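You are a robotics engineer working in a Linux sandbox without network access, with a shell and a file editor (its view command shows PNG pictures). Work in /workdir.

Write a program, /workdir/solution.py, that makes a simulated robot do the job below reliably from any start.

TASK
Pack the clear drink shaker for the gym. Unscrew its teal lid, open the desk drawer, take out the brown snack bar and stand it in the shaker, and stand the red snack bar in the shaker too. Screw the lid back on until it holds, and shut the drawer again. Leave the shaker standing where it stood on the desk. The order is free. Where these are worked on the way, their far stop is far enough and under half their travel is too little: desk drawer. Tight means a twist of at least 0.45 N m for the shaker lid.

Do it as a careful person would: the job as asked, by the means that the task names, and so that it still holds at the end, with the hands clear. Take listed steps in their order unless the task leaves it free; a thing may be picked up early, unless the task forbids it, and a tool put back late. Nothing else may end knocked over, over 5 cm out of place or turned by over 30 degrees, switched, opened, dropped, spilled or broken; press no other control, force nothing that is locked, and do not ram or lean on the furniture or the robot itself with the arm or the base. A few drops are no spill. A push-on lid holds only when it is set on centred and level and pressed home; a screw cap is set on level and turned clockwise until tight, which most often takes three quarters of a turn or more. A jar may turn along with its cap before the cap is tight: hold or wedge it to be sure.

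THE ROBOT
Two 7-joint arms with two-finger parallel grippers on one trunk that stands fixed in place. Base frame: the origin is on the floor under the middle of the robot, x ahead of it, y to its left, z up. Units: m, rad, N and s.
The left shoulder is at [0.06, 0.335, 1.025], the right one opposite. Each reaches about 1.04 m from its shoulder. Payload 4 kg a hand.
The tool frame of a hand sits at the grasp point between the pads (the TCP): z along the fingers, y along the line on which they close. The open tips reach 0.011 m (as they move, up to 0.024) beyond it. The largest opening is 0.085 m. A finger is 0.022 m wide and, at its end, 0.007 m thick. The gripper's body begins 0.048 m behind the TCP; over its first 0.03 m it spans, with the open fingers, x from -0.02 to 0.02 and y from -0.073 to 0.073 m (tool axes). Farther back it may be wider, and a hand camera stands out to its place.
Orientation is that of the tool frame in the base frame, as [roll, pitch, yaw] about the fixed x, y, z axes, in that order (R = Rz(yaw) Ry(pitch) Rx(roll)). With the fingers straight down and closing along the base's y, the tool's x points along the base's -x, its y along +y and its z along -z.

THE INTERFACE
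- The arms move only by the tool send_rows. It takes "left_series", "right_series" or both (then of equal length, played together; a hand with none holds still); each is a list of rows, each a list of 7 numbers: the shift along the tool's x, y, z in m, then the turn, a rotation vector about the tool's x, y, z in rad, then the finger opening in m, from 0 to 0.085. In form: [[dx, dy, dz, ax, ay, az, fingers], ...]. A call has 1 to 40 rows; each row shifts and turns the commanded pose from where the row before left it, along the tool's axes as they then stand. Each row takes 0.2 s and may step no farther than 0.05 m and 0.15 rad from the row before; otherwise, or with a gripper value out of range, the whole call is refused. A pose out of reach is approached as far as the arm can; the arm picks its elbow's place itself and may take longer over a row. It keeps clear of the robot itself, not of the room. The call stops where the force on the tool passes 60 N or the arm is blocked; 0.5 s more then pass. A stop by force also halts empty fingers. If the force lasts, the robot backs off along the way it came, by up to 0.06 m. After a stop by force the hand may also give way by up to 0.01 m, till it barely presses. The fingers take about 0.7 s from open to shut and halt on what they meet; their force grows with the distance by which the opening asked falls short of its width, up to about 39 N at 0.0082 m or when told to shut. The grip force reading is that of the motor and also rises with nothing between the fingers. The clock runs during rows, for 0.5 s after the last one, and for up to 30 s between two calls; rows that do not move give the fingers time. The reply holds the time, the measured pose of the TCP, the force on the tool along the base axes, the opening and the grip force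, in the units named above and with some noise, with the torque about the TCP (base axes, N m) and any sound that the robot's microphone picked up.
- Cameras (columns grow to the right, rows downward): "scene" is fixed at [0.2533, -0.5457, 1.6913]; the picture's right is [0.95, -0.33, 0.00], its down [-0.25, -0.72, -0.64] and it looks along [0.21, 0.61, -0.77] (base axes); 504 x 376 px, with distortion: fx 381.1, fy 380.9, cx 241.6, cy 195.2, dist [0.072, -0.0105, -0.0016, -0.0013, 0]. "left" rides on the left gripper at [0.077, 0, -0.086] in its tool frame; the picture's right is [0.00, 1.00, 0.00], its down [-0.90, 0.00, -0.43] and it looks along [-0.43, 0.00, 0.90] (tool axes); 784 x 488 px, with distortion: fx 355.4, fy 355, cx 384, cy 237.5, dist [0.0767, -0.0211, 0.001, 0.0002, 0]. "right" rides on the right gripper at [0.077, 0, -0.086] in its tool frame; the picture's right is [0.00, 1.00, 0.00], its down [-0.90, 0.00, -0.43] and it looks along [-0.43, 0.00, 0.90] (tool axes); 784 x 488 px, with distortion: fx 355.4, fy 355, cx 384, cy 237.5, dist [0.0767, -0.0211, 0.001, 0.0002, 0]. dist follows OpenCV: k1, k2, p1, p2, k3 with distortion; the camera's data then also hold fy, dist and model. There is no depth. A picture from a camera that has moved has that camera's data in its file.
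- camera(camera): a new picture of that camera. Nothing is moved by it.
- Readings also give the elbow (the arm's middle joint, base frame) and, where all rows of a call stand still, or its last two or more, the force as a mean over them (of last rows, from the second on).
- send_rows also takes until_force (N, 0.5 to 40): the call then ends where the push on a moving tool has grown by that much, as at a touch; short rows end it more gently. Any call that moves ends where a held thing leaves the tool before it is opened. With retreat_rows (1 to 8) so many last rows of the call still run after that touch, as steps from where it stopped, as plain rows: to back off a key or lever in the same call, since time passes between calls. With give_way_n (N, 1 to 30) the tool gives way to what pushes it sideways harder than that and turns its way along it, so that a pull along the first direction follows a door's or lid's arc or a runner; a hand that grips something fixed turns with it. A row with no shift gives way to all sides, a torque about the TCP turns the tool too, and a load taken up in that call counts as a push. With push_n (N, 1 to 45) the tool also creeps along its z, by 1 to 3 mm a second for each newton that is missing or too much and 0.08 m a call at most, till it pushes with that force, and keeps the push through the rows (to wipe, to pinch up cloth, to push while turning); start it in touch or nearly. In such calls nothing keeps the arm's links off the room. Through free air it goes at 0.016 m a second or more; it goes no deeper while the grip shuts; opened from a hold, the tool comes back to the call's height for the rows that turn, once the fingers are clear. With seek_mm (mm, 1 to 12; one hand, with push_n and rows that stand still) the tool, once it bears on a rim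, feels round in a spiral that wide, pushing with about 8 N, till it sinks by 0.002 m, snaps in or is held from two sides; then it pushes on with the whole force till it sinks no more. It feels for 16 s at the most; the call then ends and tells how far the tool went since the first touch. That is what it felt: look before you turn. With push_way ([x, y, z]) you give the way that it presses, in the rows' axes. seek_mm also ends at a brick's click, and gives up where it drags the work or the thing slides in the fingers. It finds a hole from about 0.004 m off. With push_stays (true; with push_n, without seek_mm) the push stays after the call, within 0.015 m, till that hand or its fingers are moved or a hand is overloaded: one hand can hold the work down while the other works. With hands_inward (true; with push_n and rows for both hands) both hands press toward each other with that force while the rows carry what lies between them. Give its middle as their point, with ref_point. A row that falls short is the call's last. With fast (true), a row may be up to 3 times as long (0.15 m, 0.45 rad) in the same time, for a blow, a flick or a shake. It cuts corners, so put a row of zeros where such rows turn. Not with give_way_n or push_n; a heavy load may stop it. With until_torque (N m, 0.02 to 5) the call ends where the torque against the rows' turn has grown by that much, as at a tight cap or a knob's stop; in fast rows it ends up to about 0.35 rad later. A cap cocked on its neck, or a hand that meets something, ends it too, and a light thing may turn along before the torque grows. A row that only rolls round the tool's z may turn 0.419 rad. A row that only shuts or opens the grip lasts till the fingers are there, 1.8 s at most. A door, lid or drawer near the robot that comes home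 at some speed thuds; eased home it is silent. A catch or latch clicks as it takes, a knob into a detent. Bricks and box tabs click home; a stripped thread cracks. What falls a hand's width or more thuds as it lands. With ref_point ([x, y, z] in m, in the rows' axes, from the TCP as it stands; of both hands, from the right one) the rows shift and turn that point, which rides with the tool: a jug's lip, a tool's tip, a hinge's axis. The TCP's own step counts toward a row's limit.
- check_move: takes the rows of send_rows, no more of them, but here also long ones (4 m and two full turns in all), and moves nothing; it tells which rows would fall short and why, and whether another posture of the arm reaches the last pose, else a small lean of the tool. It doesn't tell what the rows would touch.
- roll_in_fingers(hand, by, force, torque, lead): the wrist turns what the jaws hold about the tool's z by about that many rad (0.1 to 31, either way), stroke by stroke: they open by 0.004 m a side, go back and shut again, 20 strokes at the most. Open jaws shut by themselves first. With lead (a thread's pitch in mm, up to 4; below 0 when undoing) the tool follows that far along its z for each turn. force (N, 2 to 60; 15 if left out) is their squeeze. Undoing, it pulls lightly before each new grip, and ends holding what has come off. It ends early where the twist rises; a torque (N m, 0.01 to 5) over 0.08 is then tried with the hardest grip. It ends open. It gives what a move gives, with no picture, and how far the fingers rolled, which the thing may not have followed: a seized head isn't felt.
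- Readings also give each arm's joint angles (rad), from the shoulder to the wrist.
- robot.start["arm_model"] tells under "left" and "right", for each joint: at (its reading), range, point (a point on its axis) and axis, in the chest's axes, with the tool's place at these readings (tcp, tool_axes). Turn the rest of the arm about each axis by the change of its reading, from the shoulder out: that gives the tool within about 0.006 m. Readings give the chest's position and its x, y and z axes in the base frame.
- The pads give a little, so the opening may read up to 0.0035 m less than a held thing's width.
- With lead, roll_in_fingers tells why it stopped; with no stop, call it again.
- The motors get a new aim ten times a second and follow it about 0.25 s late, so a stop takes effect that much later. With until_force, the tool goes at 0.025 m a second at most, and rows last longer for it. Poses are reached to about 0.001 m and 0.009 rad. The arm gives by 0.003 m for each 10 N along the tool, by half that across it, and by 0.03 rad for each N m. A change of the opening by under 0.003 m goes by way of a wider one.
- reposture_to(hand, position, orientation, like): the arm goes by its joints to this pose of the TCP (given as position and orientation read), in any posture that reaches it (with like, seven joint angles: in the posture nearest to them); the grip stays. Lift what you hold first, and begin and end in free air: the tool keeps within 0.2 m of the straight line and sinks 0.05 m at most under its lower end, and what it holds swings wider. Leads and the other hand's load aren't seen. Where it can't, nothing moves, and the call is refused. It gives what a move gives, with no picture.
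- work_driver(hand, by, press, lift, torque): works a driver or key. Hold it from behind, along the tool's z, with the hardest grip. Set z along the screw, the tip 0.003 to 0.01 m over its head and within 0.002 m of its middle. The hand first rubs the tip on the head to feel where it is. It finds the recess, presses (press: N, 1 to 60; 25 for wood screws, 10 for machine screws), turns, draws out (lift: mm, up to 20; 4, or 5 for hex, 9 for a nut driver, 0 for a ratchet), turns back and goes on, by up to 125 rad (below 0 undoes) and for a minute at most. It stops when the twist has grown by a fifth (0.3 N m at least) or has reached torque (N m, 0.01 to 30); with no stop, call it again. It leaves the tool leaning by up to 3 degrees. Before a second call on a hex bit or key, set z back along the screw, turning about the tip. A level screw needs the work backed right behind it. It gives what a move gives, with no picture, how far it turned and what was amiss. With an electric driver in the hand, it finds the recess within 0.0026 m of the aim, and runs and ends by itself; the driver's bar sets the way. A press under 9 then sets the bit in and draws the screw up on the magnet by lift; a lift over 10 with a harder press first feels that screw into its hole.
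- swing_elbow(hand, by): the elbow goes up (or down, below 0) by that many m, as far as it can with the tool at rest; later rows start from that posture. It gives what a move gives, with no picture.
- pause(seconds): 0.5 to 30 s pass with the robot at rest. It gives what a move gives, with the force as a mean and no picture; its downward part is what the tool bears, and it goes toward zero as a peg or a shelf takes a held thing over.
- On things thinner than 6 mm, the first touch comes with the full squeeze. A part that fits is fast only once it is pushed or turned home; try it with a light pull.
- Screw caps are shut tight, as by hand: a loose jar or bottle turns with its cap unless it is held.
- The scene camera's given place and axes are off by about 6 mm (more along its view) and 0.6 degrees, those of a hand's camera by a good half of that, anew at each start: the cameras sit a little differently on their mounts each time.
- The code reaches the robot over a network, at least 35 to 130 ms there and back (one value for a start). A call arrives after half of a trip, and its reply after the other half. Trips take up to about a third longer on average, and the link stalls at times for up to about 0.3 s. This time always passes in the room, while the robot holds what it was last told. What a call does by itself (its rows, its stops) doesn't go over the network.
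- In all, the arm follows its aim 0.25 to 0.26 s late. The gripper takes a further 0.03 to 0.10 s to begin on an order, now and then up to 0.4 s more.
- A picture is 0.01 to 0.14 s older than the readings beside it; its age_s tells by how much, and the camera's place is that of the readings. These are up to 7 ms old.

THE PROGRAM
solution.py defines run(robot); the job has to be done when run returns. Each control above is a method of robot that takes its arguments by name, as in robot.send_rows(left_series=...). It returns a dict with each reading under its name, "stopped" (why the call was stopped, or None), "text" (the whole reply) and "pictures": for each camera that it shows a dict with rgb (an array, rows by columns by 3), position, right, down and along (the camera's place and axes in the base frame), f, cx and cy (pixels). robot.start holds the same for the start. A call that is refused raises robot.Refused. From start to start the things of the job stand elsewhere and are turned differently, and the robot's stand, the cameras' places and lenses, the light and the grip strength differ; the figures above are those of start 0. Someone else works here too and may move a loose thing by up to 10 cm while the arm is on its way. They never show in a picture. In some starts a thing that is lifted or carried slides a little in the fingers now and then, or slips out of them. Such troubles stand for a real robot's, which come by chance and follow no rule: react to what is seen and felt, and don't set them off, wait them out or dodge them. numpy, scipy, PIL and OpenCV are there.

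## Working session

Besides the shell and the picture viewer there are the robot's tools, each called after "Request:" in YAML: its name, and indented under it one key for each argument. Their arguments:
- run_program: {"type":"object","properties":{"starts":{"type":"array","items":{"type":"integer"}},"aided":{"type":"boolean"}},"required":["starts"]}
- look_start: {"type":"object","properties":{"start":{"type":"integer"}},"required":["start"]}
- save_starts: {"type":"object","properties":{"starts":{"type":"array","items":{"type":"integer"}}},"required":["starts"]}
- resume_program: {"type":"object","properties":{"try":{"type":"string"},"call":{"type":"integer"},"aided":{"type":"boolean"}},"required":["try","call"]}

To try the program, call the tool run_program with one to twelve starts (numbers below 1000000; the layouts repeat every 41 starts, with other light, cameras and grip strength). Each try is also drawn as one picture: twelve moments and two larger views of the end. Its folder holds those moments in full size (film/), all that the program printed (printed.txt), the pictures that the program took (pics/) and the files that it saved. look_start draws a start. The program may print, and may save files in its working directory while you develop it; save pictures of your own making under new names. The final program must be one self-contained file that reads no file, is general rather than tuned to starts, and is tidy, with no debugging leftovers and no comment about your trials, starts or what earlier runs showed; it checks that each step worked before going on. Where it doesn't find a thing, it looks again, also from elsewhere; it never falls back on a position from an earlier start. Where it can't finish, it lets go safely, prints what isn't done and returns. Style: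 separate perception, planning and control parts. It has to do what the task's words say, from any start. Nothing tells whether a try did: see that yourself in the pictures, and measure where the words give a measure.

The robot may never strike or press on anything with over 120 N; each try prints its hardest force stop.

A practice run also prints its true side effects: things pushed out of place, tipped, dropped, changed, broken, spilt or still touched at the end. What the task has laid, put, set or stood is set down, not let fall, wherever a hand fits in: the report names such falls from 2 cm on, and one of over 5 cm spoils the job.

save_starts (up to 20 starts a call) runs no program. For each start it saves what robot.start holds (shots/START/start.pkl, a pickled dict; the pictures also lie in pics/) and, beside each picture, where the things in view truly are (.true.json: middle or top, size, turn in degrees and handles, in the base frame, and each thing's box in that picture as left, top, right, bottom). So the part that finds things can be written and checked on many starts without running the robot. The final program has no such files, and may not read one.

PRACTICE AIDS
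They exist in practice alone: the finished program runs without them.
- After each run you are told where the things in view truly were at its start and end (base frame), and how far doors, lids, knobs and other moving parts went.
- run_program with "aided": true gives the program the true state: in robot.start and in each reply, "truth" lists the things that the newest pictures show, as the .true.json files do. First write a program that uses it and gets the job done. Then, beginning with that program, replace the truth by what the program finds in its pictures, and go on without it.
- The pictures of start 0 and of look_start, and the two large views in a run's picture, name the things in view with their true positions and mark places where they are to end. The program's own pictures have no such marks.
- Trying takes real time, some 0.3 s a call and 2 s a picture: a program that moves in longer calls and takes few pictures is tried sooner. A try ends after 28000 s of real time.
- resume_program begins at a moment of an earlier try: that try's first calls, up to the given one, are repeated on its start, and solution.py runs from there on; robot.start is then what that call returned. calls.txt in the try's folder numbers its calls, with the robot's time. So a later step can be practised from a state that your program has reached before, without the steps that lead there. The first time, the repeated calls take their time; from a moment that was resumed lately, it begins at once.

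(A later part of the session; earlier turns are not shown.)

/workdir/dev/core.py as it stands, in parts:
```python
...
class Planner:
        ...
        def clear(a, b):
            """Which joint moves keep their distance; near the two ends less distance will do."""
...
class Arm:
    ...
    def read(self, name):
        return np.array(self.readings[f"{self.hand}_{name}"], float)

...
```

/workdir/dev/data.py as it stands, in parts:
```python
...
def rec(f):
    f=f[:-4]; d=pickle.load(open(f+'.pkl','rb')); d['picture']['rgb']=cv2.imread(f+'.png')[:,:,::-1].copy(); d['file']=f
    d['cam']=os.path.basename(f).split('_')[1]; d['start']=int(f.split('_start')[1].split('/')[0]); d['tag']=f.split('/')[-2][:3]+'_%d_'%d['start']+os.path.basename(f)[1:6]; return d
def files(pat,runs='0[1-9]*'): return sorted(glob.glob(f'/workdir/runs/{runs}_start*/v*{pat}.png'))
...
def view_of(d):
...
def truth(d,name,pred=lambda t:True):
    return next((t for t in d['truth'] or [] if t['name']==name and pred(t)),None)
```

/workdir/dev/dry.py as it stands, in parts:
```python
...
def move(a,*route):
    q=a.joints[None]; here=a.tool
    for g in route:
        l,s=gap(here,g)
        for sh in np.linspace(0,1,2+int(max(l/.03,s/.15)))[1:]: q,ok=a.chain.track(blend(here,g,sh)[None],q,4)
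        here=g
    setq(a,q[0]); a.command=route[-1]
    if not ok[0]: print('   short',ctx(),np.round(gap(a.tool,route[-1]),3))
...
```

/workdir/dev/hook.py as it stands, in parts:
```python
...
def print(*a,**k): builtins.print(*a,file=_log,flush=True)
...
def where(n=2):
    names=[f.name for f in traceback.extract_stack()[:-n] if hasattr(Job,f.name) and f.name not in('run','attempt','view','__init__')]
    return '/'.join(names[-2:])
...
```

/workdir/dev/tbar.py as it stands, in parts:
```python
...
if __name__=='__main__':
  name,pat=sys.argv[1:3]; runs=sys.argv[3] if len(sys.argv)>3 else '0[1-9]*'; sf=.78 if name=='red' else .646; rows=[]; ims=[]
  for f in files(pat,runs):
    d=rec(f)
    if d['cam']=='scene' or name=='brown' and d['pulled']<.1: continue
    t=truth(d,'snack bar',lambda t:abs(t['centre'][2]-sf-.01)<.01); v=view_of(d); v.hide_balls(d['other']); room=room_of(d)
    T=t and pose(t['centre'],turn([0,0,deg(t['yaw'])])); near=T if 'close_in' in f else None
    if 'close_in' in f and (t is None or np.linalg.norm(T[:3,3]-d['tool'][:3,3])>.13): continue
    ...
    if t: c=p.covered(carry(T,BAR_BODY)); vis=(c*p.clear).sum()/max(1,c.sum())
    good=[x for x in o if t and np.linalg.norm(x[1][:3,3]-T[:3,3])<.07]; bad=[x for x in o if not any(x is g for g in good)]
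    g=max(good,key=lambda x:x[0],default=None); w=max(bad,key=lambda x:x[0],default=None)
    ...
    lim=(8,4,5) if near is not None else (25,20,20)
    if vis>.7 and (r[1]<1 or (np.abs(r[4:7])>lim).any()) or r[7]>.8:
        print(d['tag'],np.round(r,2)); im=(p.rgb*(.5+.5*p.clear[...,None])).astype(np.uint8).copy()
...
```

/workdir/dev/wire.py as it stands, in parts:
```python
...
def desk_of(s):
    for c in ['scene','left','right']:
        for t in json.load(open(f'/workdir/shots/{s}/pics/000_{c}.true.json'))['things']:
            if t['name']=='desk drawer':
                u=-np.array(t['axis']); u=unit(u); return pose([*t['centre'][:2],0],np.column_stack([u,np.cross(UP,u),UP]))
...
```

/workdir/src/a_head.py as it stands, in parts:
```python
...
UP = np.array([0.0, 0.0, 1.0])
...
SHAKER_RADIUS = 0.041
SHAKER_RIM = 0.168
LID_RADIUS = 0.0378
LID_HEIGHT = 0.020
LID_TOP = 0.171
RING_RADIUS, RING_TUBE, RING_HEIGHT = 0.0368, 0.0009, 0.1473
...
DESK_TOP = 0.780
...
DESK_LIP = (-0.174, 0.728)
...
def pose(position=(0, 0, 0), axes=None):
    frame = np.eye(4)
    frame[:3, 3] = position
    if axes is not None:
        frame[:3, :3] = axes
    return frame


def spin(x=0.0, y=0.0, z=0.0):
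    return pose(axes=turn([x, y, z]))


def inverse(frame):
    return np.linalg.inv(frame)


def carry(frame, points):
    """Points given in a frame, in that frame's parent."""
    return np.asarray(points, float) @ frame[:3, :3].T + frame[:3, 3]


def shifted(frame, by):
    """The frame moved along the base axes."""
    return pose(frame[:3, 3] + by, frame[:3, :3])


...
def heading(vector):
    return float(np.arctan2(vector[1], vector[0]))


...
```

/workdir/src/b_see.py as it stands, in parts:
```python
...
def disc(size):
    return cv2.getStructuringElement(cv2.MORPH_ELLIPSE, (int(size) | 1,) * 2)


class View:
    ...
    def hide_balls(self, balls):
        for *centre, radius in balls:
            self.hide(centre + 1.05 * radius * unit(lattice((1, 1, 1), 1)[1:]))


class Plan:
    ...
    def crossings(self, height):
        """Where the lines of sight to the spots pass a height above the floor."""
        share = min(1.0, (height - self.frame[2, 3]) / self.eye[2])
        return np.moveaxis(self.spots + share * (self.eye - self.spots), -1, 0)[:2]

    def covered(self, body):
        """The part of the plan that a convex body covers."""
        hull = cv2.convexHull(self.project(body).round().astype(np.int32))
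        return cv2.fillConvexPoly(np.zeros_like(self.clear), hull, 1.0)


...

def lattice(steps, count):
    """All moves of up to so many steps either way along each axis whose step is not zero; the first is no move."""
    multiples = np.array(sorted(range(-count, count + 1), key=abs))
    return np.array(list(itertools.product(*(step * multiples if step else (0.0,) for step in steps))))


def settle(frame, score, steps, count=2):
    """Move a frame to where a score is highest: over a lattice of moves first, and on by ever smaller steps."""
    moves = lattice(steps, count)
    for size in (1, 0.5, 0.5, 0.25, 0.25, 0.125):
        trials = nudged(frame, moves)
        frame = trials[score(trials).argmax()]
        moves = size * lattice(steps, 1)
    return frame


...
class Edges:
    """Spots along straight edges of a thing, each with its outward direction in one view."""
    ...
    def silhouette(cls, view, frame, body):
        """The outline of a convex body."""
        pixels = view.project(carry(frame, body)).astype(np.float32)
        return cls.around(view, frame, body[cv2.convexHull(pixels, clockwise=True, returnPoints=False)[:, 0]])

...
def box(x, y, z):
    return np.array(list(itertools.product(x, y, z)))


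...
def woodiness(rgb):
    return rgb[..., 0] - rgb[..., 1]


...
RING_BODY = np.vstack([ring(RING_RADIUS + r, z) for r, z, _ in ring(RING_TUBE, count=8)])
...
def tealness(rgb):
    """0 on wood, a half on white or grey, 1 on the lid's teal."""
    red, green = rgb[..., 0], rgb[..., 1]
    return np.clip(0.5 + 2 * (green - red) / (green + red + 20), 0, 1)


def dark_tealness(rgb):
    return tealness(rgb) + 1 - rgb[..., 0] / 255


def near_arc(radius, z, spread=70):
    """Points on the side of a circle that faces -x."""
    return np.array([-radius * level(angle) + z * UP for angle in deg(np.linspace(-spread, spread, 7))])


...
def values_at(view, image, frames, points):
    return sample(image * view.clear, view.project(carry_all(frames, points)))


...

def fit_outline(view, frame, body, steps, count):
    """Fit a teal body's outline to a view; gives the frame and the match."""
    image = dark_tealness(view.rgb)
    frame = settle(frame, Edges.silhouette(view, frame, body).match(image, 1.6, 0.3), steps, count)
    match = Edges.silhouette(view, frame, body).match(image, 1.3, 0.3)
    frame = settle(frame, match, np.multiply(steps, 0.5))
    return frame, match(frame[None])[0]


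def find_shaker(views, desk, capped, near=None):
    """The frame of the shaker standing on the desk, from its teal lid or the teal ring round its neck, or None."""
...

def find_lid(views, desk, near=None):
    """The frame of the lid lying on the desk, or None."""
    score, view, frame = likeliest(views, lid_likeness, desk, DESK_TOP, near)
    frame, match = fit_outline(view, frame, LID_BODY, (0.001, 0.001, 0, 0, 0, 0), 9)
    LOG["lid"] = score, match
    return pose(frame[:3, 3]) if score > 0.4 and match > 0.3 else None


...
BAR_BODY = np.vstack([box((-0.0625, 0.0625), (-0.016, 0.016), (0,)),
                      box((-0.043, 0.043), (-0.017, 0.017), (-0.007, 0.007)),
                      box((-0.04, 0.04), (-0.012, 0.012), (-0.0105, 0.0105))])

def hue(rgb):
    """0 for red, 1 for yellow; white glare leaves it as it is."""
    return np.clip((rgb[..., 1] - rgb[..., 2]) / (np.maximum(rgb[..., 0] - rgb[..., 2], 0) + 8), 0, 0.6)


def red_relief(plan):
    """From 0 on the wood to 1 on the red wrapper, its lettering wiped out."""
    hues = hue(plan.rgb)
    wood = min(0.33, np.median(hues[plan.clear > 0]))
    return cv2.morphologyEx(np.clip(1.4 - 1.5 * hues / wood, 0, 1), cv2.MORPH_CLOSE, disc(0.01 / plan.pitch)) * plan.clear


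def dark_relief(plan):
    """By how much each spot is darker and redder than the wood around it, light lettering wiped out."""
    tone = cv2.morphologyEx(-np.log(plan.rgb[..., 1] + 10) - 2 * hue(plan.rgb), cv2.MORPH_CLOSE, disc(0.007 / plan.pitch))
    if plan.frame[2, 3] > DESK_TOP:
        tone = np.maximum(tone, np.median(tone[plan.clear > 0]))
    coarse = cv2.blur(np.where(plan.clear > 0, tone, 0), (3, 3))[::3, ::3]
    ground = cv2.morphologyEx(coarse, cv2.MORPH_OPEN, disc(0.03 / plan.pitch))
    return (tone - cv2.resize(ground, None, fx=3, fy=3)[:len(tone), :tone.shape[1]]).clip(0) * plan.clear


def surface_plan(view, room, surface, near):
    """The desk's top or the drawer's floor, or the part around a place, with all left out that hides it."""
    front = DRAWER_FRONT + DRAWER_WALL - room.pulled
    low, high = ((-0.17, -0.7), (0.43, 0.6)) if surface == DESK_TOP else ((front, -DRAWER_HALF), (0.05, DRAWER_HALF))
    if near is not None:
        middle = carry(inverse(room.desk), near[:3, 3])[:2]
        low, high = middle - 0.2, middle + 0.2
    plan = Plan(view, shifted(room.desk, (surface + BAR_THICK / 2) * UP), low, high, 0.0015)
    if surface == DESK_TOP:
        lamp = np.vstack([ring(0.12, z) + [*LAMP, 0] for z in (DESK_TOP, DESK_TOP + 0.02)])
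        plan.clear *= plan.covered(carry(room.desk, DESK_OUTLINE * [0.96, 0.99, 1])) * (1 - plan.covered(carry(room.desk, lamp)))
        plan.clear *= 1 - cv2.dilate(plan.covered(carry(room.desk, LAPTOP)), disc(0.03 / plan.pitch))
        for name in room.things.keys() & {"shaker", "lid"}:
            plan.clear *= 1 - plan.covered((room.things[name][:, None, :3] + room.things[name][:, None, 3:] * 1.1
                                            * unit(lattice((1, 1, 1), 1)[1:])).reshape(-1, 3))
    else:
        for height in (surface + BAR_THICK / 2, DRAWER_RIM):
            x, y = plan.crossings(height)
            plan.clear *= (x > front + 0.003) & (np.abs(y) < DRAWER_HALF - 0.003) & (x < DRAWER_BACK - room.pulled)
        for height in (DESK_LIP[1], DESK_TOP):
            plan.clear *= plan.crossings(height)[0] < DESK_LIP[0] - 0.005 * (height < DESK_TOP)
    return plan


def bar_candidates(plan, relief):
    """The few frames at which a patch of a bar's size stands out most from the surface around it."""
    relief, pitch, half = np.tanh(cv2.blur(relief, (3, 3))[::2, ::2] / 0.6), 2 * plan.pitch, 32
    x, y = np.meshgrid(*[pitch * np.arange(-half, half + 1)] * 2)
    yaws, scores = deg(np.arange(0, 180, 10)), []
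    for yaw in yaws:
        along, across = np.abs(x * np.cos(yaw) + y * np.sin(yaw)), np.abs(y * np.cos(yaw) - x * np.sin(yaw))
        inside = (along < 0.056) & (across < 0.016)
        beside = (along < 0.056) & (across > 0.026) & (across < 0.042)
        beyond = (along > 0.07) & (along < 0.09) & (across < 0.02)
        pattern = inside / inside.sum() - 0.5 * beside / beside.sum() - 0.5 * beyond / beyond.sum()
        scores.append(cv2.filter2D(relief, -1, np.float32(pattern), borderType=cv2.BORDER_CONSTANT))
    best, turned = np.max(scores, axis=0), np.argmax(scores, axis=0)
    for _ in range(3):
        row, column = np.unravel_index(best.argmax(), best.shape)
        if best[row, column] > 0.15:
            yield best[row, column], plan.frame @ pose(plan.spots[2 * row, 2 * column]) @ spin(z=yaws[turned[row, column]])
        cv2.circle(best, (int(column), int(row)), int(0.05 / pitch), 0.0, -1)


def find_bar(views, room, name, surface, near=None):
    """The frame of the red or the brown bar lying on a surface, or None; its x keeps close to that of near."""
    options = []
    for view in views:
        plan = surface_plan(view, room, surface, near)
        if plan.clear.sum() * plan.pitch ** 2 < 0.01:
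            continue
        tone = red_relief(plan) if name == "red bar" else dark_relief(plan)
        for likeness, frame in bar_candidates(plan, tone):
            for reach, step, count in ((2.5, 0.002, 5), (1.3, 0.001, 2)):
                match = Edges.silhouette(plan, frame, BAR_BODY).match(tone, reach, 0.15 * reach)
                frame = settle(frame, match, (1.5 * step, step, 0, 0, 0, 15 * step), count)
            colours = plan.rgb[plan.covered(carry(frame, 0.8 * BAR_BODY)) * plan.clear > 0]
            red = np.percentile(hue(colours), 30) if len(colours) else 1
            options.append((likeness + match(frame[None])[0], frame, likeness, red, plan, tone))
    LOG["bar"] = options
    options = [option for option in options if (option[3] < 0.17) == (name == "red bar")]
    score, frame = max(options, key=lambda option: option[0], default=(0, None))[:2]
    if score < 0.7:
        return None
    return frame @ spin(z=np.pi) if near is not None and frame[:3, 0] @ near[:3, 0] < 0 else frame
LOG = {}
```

View /workdir/pics/m.png

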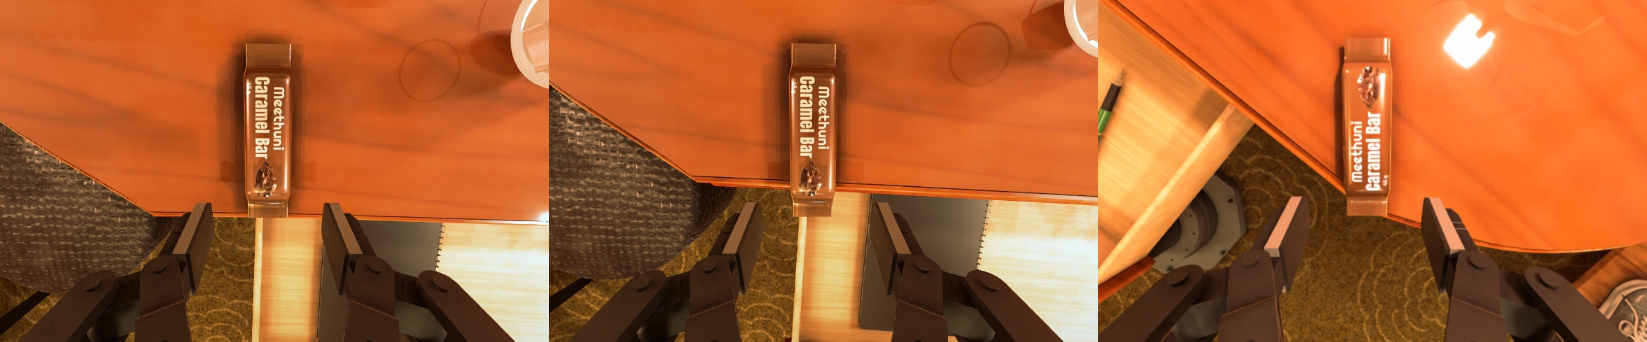

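```bash
cd /workdir; grep -l "pack/hand_over the red bar left" runs/0*/log.txt; grep -B6 "pack/hand_over the red bar left" runs/0*/log.txt | cut -c1-200 | cut -d/ -f3-; python - <<'E'
s=open('src/b_see.py').read()
a=s.index("def red_relief(plan):"); b=s.index("def surface_plan(")
s=s[:a]+'''def red_relief(plan):
    """From 0 on the wood to 1 on the red wrapper, its lettering wiped out."""
    hues = hue(plan.rgb)
    wood = min(0.33, np.median(hues[plan.clear > 0]))
    red = np.clip(1.4 - 1.5 * hues / wood, 0, 1) * np.clip(woodiness(plan.rgb) / 30 - 1, 0, 1)
    return cv2.morphologyEx(red, cv2.MORPH_CLOSE, disc(0.01 / plan.pitch)) * plan.clear


def dark_relief(plan):
    """By how much each spot is darker than the wood around it, or redder than the drawer's, lettering wiped out."""
    if plan.frame[2, 3] > DESK_TOP:
        tone = -1.5 * np.log(plan.rgb[..., 0] + 10)
    else:
        tone = -np.log(plan.rgb[..., 1] + 10) - 2 * hue(plan.rgb)
    tone = cv2.morphologyEx(tone, cv2.MORPH_CLOSE, disc(0.007 / plan.pitch))
    coarse = cv2.blur(np.where(plan.clear > 0, tone, 0), (3, 3))[::3, ::3]
    ground = cv2.morphologyEx(coarse, cv2.MORPH_OPEN, disc(0.03 / plan.pitch))
    return (tone - cv2.resize(ground, None, fx=3, fy=3)[:len(tone), :tone.shape[1]]).clip(0) * plan.clear


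def lettering(plan):
    """High on small light marks."""
    return cv2.morphologyEx(np.log(plan.rgb[..., 1] + 10), cv2.MORPH_TOPHAT, disc(0.012 / plan.pitch)) * plan.clear


'''+s[b:]
s=s.replace('''def bar_candidates(plan, relief):''','''def bar_candidates(plan, evidence):''').replace("relief, pitch, half = np.tanh(cv2.blur(relief, (3, 3))[::2, ::2] / 0.6), 2 * plan.pitch, 32","evidence, pitch, half = cv2.blur(evidence, (3, 3))[::2, ::2], 2 * plan.pitch, 32").replace("cv2.filter2D(relief,","cv2.filter2D(evidence,")
a=s.index("def find_bar(")
s=s[:a]+'''def find_bar(views, room, name, surface, near=None):
    """The frame of the red or the brown bar lying on a surface, or None; its x keeps close to that of near."""
    options = []
    for view in views:
        plan = surface_plan(view, room, surface, near)
        if plan.clear.sum() * plan.pitch ** 2 < 0.01:
            continue
        relief, letters = (red_relief if name == "red bar" else dark_relief)(plan), lettering(plan)
        evidence = 0.6 * np.tanh(relief / 0.5) + 0.5 * np.tanh(cv2.blur(letters, (5, 5)) / 0.15)
        for likeness, frame in bar_candidates(plan, evidence):
            for reach, step, count in ((2.5, 0.002, 5), (1.3, 0.001, 2)):
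                match = Edges.silhouette(plan, frame, BAR_BODY).match(relief, reach, 0.15 * reach)
                frame = settle(frame, match, (1.5 * step, step, 0, 0, 0, 15 * step), count)
            face = plan.covered(carry(frame, BAR_FACE)) * plan.clear > 0
            whole = plan.covered(carry(frame, 0.8 * BAR_BODY)) * plan.clear > 0
            if face.sum() > 100:
                options.append((likeness + match(frame[None])[0] + 3 * min(letters[face].mean(), 0.2), frame, likeness, np.percentile(hue(plan.rgb[whole]), 30)))
    LOG["bar"] = options
    options = [option for option in options if (option[3] < 0.2) == (name == "red bar")]
    score, frame = max(options, key=lambda option: option[0], default=(0, None))[:2]
    if score < 1.25:
        return None
    return frame @ spin(z=np.pi) if near is not None and frame[:3, 0] @ near[:3, 0] < 0 else frame
LOG = {}
'''
s=s.replace('''

def hue(rgb):''','''BAR_FACE = box((-0.04, 0.04), (-0.011, 0.011), (0.0105,))


def hue(rgb):''')
open('src/b_see.py','w').write(s)
s=open('dev/tbar.py').read()
s=s.replace("sf=.78 if name=='red' else .646;","sf=.78 if name!='brown' else .646; name=name.replace('desk','');").replace("r[1]<1 or","r[1]<1.4 or").replace("r[7]>.8","r[7]>1.1")
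s=s.replace("    T=t and pose","    if t and sf>.7 and (name=='brown')!=('red bar' in d['packed']): continue\n    T=t and pose").replace("name=='brown' and d['pulled']<.1","sf<.7 and d['pulled']<.1")
s=s.replace("good=[x for x in o if","o=[x for x in o if (x[3]<.2)==(name=='red')]; good=[x for x in o if")
open('dev/tbar.py','w').write(s)
E
./build stub x4; cd dev; (python tbar.py red take_bar-close_in; python tbar.py red overview 022; python tbar.py deskbrown take_bar-close_in; python tbar.py deskbrown overview 018) > o1 2>&1 & (python tbar.py brown take_bar-close_in;  python tbar.py brown 'view_from*') > o2 2>&1; wait; cat o1; echo; cat o2
```

```text
runs/017_start18/log.txt
log.txt-102 r take_bar/drag_bar (985.0 31.6 820.8) F [0.2 0.8 0.2] Mz -0.01 w 0.0 row 5 (right): F
log.txt-113 r take_bar/drag_bar (400.5 -500.0 1129.6) F [-0.3 -0.7 -0.8] Mz -0.01 w 0.0 
log.txt-118 r take_bar/drag_bar (930.7 34.0 822.6) F [-0.8 -0.1  0.7] Mz 0.01 w 0.0 row 5 (right): F
log.txt-135 r pack/take_bar (878.9 41.6 805.6) F [-1.1 -0.3  1.5] Mz -0.00 w 33.0 
log.txt-136    held r red bar (4.3 0.3 5.9) tilt 0 take_bar/lift_bar
log.txt-137    SLID r red bar (-42.8 1.6 20.5) tilt 21 lift_bar/withdraw
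log.txt:138 !! pack/hand_over the red bar left the right hand | stopped (right hand): the held thing left the tool; the commanded pose is now the measured one
30 30 score [2.23 2.29 2.39] hue [0.09 0.1  0.15] err sd [1.1 0.7 0.3] false [0. 0. 0.]
022_44_012_l [ 1.    1.27  0.49  0.13 -1.02  0.22  0.49  0.    0.    0.  ]
022_50_013_l [ 1.    1.01  0.49  0.11 -5.13 21.53  2.5   0.72  0.28  0.2 ]
022_50_014_r [  0.8    1.1    0.53   0.16 -15.9   -7.28   3.69   0.66   0.29   0.18]
022_55_013_l [ 1.    1.2   0.42  0.1  11.4  -6.19 -2.5   0.66  0.3   0.16]
022_55_014_r [1.   1.4  0.56 0.1  5.   4.55 0.41 0.   0.   0.  ]
022_62_008_l [ 1.    1.31  0.53  0.15  1.93  8.02 -0.79  0.    0.    0.  ]
022_78_013_l [  1.     1.21   0.46   0.07 -17.69  -3.88   1.5    0.     0.     0.  ]
022_80_012_l [ 1.    1.    0.47  0.12 -1.51 30.11  0.77  0.    0.    0.  ]
24 16 score [1.   1.05 1.49] hue [0.07 0.12 0.16] err sd [7.6 9.8 1.7] false [0.   0.66 0.72]
018_15_217_l [ 0.95  1.82  0.69  0.33 -8.02 -7.72 -0.28  0.    0.    0.  ]
018_15_251_l [ 0.85  1.67  0.62  0.31  6.98  4.86 -5.01  0.75  0.31  0.31]
018_17_274_r [ 0.92  1.57  0.54  0.31 -0.15  4.29  5.45  0.    0.    0.  ]
3 3 score [1.57 1.59 1.67] hue [0.31 0.31 0.33] err sd [6.1 5.8 4.3] false [0.   0.6  0.75]
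Traceback (most recent call last):
  File "/workdir/dev/tbar.py", line 28, in <module>
    r=np.array(rows); m=r[r[:,0]>.7]; print(len(r),len(m),'score',np.percentile(m[:,1],[0,10,50]).round(2),'hue',np.percentile(m[:,3],[0,50,100]).round(2),'err sd',m[:,4:7].std(0).round(1),'false',np.percentile(r[:,7],[50,90,100]).round(2))
                                                                  ~~~~~~~~~~~~~^^^^^^^^^^^^^^^^^^
IndexError: index -1 is out of bounds for axis 0 with size 0

017_0_171_l [ 0.7   1.55  0.48  0.3  38.62 -4.37 10.41  0.    0.    0.  ]
018_1_190_r [  0.73   1.9    0.65   0.34 -51.92   7.21 -22.8    0.93   0.4    0.35]
018_12_227_r [1.   2.   0.68 0.31 2.99 4.11 2.06 1.03 0.81 0.35]
018_8_219_l [ 0.9   1.81  0.66  0.27 10.24  1.81 -3.5   0.    0.    0.  ]
16 16 score [1.55 1.7  2.14] hue [0.27 0.32 0.34] err sd [16.6  3.1  6.4] false [0.76 0.98 1.03]
013_0_158_r [  1.     1.76   0.55   0.31   4.07 -11.1   -4.12   1.17   0.48   0.39]
013_0_234_l [0.   0.   0.   0.   0.   0.   0.   1.12 0.38 0.36]
013_0_238_l [0.   0.   0.   0.   0.   0.   0.   1.21 0.52 0.32]
013_0_241_l [0.   0.   0.   0.   0.   0.   0.   1.16 0.4  0.25]
013_0_267_l [0.   0.   0.   0.   0.   0.   0.   1.17 0.49 0.38]
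013_0_269_l [0.   0.   0.   0.   0.   0.   0.   1.27 0.52 0.33]
017_0_162_r [ 1.    1.78  0.55  0.3   3.01 -5.58  7.59  1.17  0.49  0.39]
017_18_040_r [1.   2.09 0.66 0.33 1.47 0.24 0.35 1.46 0.4  0.37]
018_12_043_r [ 1.    1.87  0.53  0.33  2.13 -5.22 -0.1   1.1   0.4   0.4 ]
018_16_039_l [ 1.    1.92  0.63  0.3   0.14  5.72 -1.12  1.48  0.4   0.37]
018_20_171_l [ 1.    2.24  0.72  0.31 -1.02  3.79  0.    1.37  0.38  0.37]
018_20_182_l [0.   0.   0.   0.   0.   0.   0.   1.35 0.38 0.37]
018_20_194_l [0.   0.   0.   0.   0.   0.   0.   1.37 0.37 0.38]
018_4_042_r [ 0.95  2.09  0.78  0.32  8.26 -3.86 -0.69  1.38  0.38  0.37]
018_6_043_r [ 1.    2.24  0.71  0.34 -3.09  0.47  1.09  1.45  0.38  0.36]
018_8_043_r [1.   1.68 0.53 0.29 3.81 1.94 2.21 1.39 0.37 0.32]
020_16_040_l [ 1.    1.95  0.63  0.29 -2.44  6.35 -0.69  1.48  0.41  0.36]
020_20_171_l [ 1.    2.24  0.7   0.31 -1.02  2.31  0.21  1.34  0.37  0.37]
76 37 score [1.52 1.67 2.07] hue [0.29 0.32 0.35] err sd [4.5 3.4 3.7] false [0.97 1.36 1.48]
```

```bash
cd /workdir; python - <<'E'
s=open('src/b_see.py').read()
a=s.index("def lattice("); b=s.index("def settle(")
s=s[:a]+'''def lattice(steps, counts):
    """All moves of up to so many steps either way along each axis whose step is not zero; the first is no move."""
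    counts = np.broadcast_to(counts, len(steps)) * np.not_equal(steps, 0)
    return np.array(list(itertools.product(*(sorted(range(-n, n + 1), key=abs) for n in counts)))) * np.array(steps)


'''+s[b:]
s=s.replace("def settle(frame, score, steps, count=2):","def settle(frame, score, steps, counts=2):").replace("moves = lattice(steps, count)\n","moves = lattice(steps, counts)\n")
s=s.replace('''def find_lid(''','''def held_shaker(view, guess):
    """The frame of the shaker in the hand whose camera took the view (or None), and whether its lid is on."""
    image = dark_tealness(view.rgb)
    waist = guess @ pose([0, 0, SHAKER_WAIST])
    waist = waist @ spin(z=heading(-carry(inverse(waist), view.place)))
    lift = (RING_HEIGHT - SHAKER_WAIST) * UP

    def likeness(frames):
        on, above, below = (values_at(view, image, frames, near_arc(RING_RADIUS + RING_TUBE, z, 85, 21) + lift)
                            for z in (-0.0002, 0.0021, -0.0018))
        return np.tanh((on - np.maximum(above, below)).clip(0) / 0.4).mean(1)

    frame = settle(waist, likeness, (0.002, 0.001, 0.0007, 0, 0.02, 0), (3, 1, 28, 0, 6, 0)) @ pose(lift)
    frame, match = fit_outline(view, frame, RING_BODY, (0.0006, 0.0003, 0.0002, 0.004, 0.006, 0), (8, 3, 2, 0, 2, 0))
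    band = values_at(view, tealness(view.rgb), frame[None], near_arc(LID_RADIUS, 0.011, 60))
    LOG["held"] = match, np.median(band)
    return frame @ pose([0, 0, -RING_HEIGHT]) if match > 0.3 else None, bool(np.median(band) > 0.65)


def find_lid(''').replace("def near_arc(radius, z, spread=70):","def near_arc(radius, z, spread=70, count=7):").replace("np.linspace(-spread, spread, 7)","np.linspace(-spread, spread, count)")
s=s.replace("def fit_outline(view, frame, body, steps, count):","def fit_outline(view, frame, body, steps, counts):").replace("0.3), steps, count)","0.3), steps, counts)").replace("np.multiply(steps, 0.5))","np.multiply(steps, 0.5), 1)")
s=s.replace('''        for height in (DESK_LIP[1], DESK_TOP):
            plan.clear *= plan.crossings(height)[0] < DESK_LIP[0] - 0.005 * (height < DESK_TOP)
''','''        for height in (DESK_LIP[1] + 0.004, DESK_TOP):
            plan.clear *= plan.crossings(height)[0] < DESK_LIP[0] + 0.008
''')
open('src/b_see.py','w').write(s)
s=open('src/a_head.py').read()
s=s.replace("SHAKER_RIM = 0.168\n","SHAKER_RIM = 0.168\nSHAKER_WAIST = 0.075\n")
open('src/a_head.py','w').write(s)
E
./build stub x4; cd dev; cat > tsh.py <<'E'
from data import *
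from wire import desk_of
mode=sys.argv[1]; runs=sys.argv[2] if len(sys.argv)>2 else '0[1-9]*'; R=[]; rng=np.random.default_rng(0); t0=time.time()
for f in files('take_lid-close_in' if mode=='lid' else 'take_shaker*',runs):
    d=rec(f)
    if d['cam']=='scene' or 'overview' in f: continue
    t=truth(d,'shaker lid' if mode=='lid' else 'drink shaker')
    if not t: continue
    v=view_of(d); v.hide_balls(d['other']); F=pose([*t['centre'][:2],.78]); F=F@spin(z=heading(F[:3,3]-v.place)); dist=np.linalg.norm((v.place-F[:3,3])[:2]); D=desk_of(d['start']%41)
    near=shifted(F,[*rng.uniform(-.06,.06,2),0])
    if mode=='lid': G=find_lid([v],D,near); info=LOG['lid']
    elif mode=='hand':
        if dist>.11: continue
        G,c=held_shaker(v,F@pose([0,0,.075])@pose([rng.uniform(-.003,.003),0,rng.uniform(-.012,.012)])@spin(y=rng.uniform(-.07,.07))@pose([0,0,-.075])); info=LOG['held']
    else:
        if dist<.11: continue
        G=find_shaker([v],D,d['capped'],near); info=LOG['shaker'][:2]
    E=np.full((4,4),np.nan) if G is None else inverse(F)@G
    e=[*(1000*carry(E,[0,0,.15*(mode=='hand')])-[0,0,150*(mode=='hand')]),np.degrees(E[0,2])]; R.append([dist,d['capped'],*info,*e])
    if not (np.abs(e)<(3.5,2,2,2)).all() or mode=='hand' and c!=d['capped']: print(d['tag'],np.round(R[-1],2))
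R=np.array(R); print('%.2f s each'%((time.time()-t0)/len(R)))
for lo,hi in((0,.11),(.11,.2),(.2,.5)):
    for c in (0,1):
        m=R[(R[:,0]>lo)&(R[:,0]<hi)&(R[:,1]==c)]
        if len(m): print(lo,c,len(m),'min',m[:,2:4].min(0).round(2),'max',m[:,2:4].max(0).round(2),'median',np.nanmedian(m[:,2:],0).round(2),'sd',np.nanstd(m[:,4:],0).round(2))
E
(python tsh.py stand > o1 2>&1 &  python tsh.py hand > o2 2>&1; python tsh.py lid >> o2 2>&1; wait); cat o1; echo; cat o2
```

```text
013_0_047_r [ 0.15  1.    0.6   0.76 29.65  2.53  0.    0.  ]
017_18_048_r [ 0.15  1.    0.61  0.8  26.96  5.29  0.    0.  ]
017_20_058_l [ 0.16  1.    0.54  0.55  8.53 -1.8   0.    0.  ]
017_20_095_l [ 0.24  1.    0.47  0.76 27.67  3.27  0.    0.  ]
017_20_127_l [ 0.23  1.    0.48  0.74 23.64  2.76  0.    0.  ]
017_5_053_l [ 0.16  1.    0.6   0.8  31.88 -0.27  0.    0.  ]
018_11_054_r [ 0.16  1.    0.58  0.51 20.94 -4.91  0.    0.  ]
018_11_252_l [ 0.16  0.    0.73  0.54 18.82  0.81  0.    0.  ]
018_12_051_r [ 0.16  1.    0.61  0.77 31.39  0.67  0.    0.  ]
018_12_139_r [ 0.16  0.    0.83  0.57  4.86 -0.88  0.    0.  ]
018_15_053_l [ 0.16  1.    0.62  0.81 31.17  6.94  0.    0.  ]
018_16_048_l [  0.16   1.     0.55   0.49  83.39 -19.79   0.     0.  ]
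018_2_058_r [ 0.16  1.    0.61  0.57 50.21 12.84  0.    0.  ]
018_20_058_l [ 0.16  1.    0.54  0.47 24.54  6.68  0.    0.  ]
018_4_050_r [ 0.16  1.    0.5   0.69 29.23 -7.79  0.    0.  ]
018_4_141_l [ 0.16  0.    0.95  0.7   4.47 -1.37  0.    0.  ]
018_6_051_r [ 0.16  1.    0.6   0.56 53.37 13.01  0.    0.  ]
018_7_051_r [ 0.16  1.    0.7   0.59  9.86 -2.08  0.    0.  ]
018_8_054_l [  0.15   1.     0.6    0.49  92.76 -21.67   0.     0.  ]
018_8_185_l [ 0.15  0.    0.96  0.79 42.35  7.37  0.    0.  ]
018_8_265_l [ 0.15  0.    1.    0.91 31.24  8.49  0.    0.  ]
018_8_309_l [ 0.15  0.    1.    0.92 30.22  8.34  0.    0.  ]
020_16_049_l [  0.16   1.     0.55   0.49  82.77 -20.02   0.     0.  ]
020_7_051_r [  0.16   1.     0.7    0.61  52.05 -12.5    0.     0.  ]
0.18 s each
0.11 0 45 min [0.58 0.54] max [1.   0.92] median [ 0.93  0.71  1.25 -0.08  0.    0.  ] sd [8.7  2.15 0.   0.  ]
0.11 1 23 min [0.5  0.47] max [0.7  0.81] median [ 0.6   0.59 26.96 -0.17  0.    0.  ] sd [27.91  9.09  0.    0.  ]
0.2 0 46 min [0.44 0.57] max [0.99 0.8 ] median [ 0.94  0.71 -0.54  0.04  0.    0.  ] sd [1.05 0.65 0.   0.  ]
0.2 1 23 min [0.46 0.71] max [0.73 0.99] median [0.6  0.96 2.42 0.47 0.   0.  ] sd [6.76 1.01 0.   0.  ]

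013_0_050_r [ 0.08  1.    0.58  0.76  6.39  0.14 -4.7   5.21]
013_0_138_r [ 0.08  0.    0.75  0.24 12.18 -0.83 -8.49  8.86]
013_0_213_l [ 0.08  0.    0.73  0.16  7.86  2.82 -4.21  4.64]
017_0_053_r [ 0.08  1.    0.58  0.76  6.57 -0.5  -4.59  5.19]
017_0_141_r [ 0.08  0.    0.76  0.2  12.28 -1.06 -8.49  8.61]
017_0_235_r [ 0.08  0.    0.52  0.18  1.39 -0.55 -1.88  2.45]
017_0_278_l [ 0.08  0.    0.79  0.    6.4   1.89 -4.05  4.65]
017_18_051_r [ 0.08  1.    0.55  0.84  5.08 -1.71 -6.45  6.31]
017_18_186_r [ 0.08  0.    0.52  0.18  5.52 -0.77 -6.37  6.28]
017_18_255_r [ 0.08  0.    0.52  0.18  4.67 -2.19 -6.4   5.99]
017_18_295_l [ 0.09  0.    0.82  0.15 12.67  0.21 -6.89  7.18]
017_20_061_l [ 0.08  1.    0.58  0.78  6.66  0.52 -5.49  6.42]
017_20_100_l [ 0.08  1.    0.63  0.76 10.4   0.54 -6.59  7.36]
017_20_132_l [ 0.08  1.    0.59  0.7   8.03  0.27 -6.06  6.86]
017_5_056_l [ 0.08  1.    0.57  0.75  9.7  -0.57 -5.17  6.17]
017_5_196_r [ 0.08  0.    0.7   0.2  11.89  0.15 -7.4   7.93]
017_5_261_r [ 0.08  0.    0.67  0.18  9.51 -2.03 -4.8   6.35]
017_5_301_l [ 0.08  0.    0.73  0.17 14.61  0.67 -9.18 10.35]
018_1_061_l [ 0.08  1.    0.59  0.81  5.48  1.21 -4.25  5.55]
018_1_155_l [ 0.08  0.    0.59  0.2   6.7   2.07 -5.5   6.28]
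018_1_253_l [ 0.08  0.    0.75  0.2  11.04  1.77 -6.95  7.96]
018_1_297_l [ 0.08  0.    0.71  0.2  11.86  1.77 -8.14  8.93]
018_11_057_r [ 0.09  1.    0.78  0.8   7.11  0.33 -4.28  5.89]
018_11_159_l [ 0.08  0.    0.6   0.31 14.97 -1.11 -9.31  8.44]
018_11_255_l [ 0.08  0.    0.6   0.36 15.43 -0.4  -9.16  8.11]
018_11_296_r [ 0.08  0.    0.77  0.16  6.8  -0.58 -4.66  6.31]
018_12_054_r [ 0.08  1.    0.57  0.81  4.24 -1.22 -2.22  1.7 ]
018_12_142_r [ 0.08  0.    0.73  0.27 13.71 -1.29 -8.45  8.61]
018_12_270_r [  0.08   0.     0.83   0.36  23.1   -1.   -10.63   8.34]
018_12_311_r [ 0.08  0.    0.56  0.27 10.56 -0.89 -7.51  7.4 ]
018_15_056_l [ 0.09  1.    0.58  0.82  5.74 -2.09 -4.86  5.42]
018_15_144_r [ 0.08  0.    0.84  0.18 11.99 -0.1  -6.    6.72]
018_15_325_r [ 0.08  0.    0.79  0.18 10.51 -0.6  -6.25  7.17]
018_15_366_l [ 0.09  0.    0.55  0.24  6.66  0.4  -5.86  6.67]
018_16_051_l [ 0.08  1.    0.58  0.75  6.07 -0.41 -4.62  5.07]
018_16_203_l [ 0.08  0.    0.56  0.19 12.    1.01 -8.39  8.5 ]
018_16_300_l [ 0.08  0.    0.58  0.2   4.8  -0.04 -4.16  4.9 ]
018_16_340_r [ 0.08  0.    0.79  0.    7.85  1.86 -2.48  3.49]
018_17_054_r [ 0.08  1.    0.57  0.82  8.07 -1.69 -4.13  4.5 ]
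018_17_188_r [ 0.08  0.    0.77  0.17 11.72 -0.95 -7.88  8.77]
018_17_312_r [ 0.08  0.    0.84  0.17 17.76 -1.15 -7.04  6.38]
018_17_354_r [ 0.08  0.    0.84  0.21 15.52 -2.31 -6.61  6.46]
018_2_061_r [ 0.08  1.    0.59  0.72  5.23 -0.16 -3.79  4.6 ]
018_2_161_l [ 0.08  0.    0.53  0.16  1.92  0.5  -2.48  3.14]
018_2_230_l [ 0.08  0.    0.59  0.15  7.96  0.58 -6.06  6.44]
018_2_274_l [ 0.08  0.    0.78  0.15 13.75 -0.02 -8.63  8.64]
018_20_061_l [ 0.08  1.    0.59  0.84  5.96  0.02 -5.04  6.14]
018_20_148_l [ 0.08  0.    0.64  0.2  13.15  0.12 -8.51  8.66]
018_4_053_r [ 0.09  1.    0.59  0.87  2.41 -2.16 -2.28  3.34]
018_4_144_l [ 0.08  0.    0.72  0.28 11.3   0.28 -5.35  6.16]
018_4_243_l [ 0.08  0.    0.73  0.27 10.91 -0.18 -5.16  5.68]
018_4_287_l [ 0.08  0.    0.69  0.    4.95 -1.01 -2.79  3.97]
018_6_054_r [ 0.09  1.    0.84  0.73 10.48  1.78 -3.89  3.73]
018_6_141_r [ 0.09  0.    0.85  0.18  9.36  0.42 -4.47  4.65]
018_6_207_r [ 0.09  0.    0.83  0.22 11.05  0.74 -5.08  4.99]
018_6_247_l [ 0.08  0.    0.55  0.17  6.47 -0.   -5.2   5.78]
018_7_054_r [ 0.08  1.    0.59  0.    0.24 -0.39  0.21  0.02]
018_8_057_l [ 0.08  1.    0.93  0.    0.84  0.66  0.9  -0.48]
020_16_052_l [ 0.08  1.    0.58  0.75  7.93  1.26 -4.45  4.04]
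020_16_140_l [  0.08   0.     0.61   0.23  21.89   0.28 -12.08  10.64]
020_16_236_l [ 0.08  0.    0.54  0.18 11.04  0.41 -8.84  8.75]
020_17_055_r [ 0.08  1.    0.61  0.78  6.23 -0.07 -4.12  5.43]
020_20_061_l [ 0.08  1.    0.56  0.78  0.66  0.77 -1.78  2.59]
020_20_148_l [ 0.08  0.    0.69  0.19 13.33  1.27 -8.62  9.09]
0.39 s each
0 0 45 min [0.52 0.  ] max [0.91 0.36] median [ 0.73  0.18 11.04  0.12 -6.37  6.46] sd [5.02 1.17 2.87 2.61]
0 1 23 min [0.55 0.  ] max [0.93 0.9 ] median [ 0.59  0.78  6.07 -0.07 -4.28  5.19] sd [2.96 1.04 2.03 2.2 ]
/workdir/dev/tsh.py:25: RuntimeWarning: All-NaN slice encountered
  if len(m): print(lo,c,len(m),'min',m[:,2:4].min(0).round(2),'max',m[:,2:4].max(0).round(2),'median',np.nanmedian(m[:,2:],0).round(2),'sd',np.nanstd(m[:,4:],0).round(2))
numpy/lib/_nanfunctions_impl.py:2015: RuntimeWarning: Degrees of freedom <= 0 for slice.
  var = nanvar(a, axis=axis, dtype=dtype, out=out, ddof=ddof,
017_18_321_r [0.27 1.   0.02 0.02  nan  nan  nan  nan]
0.12 s each
0 0 13 min [0.49 0.82] max [0.91 0.96] median [ 0.79  0.91 -0.4  -0.05  0.    0.  ] sd [0.56 0.4  0.   0.  ]
0.2 1 1 min [0.02 0.02] max [0.02 0.02] median [0.02 0.02  nan  nan  nan  nan] sd [nan nan nan nan]
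```

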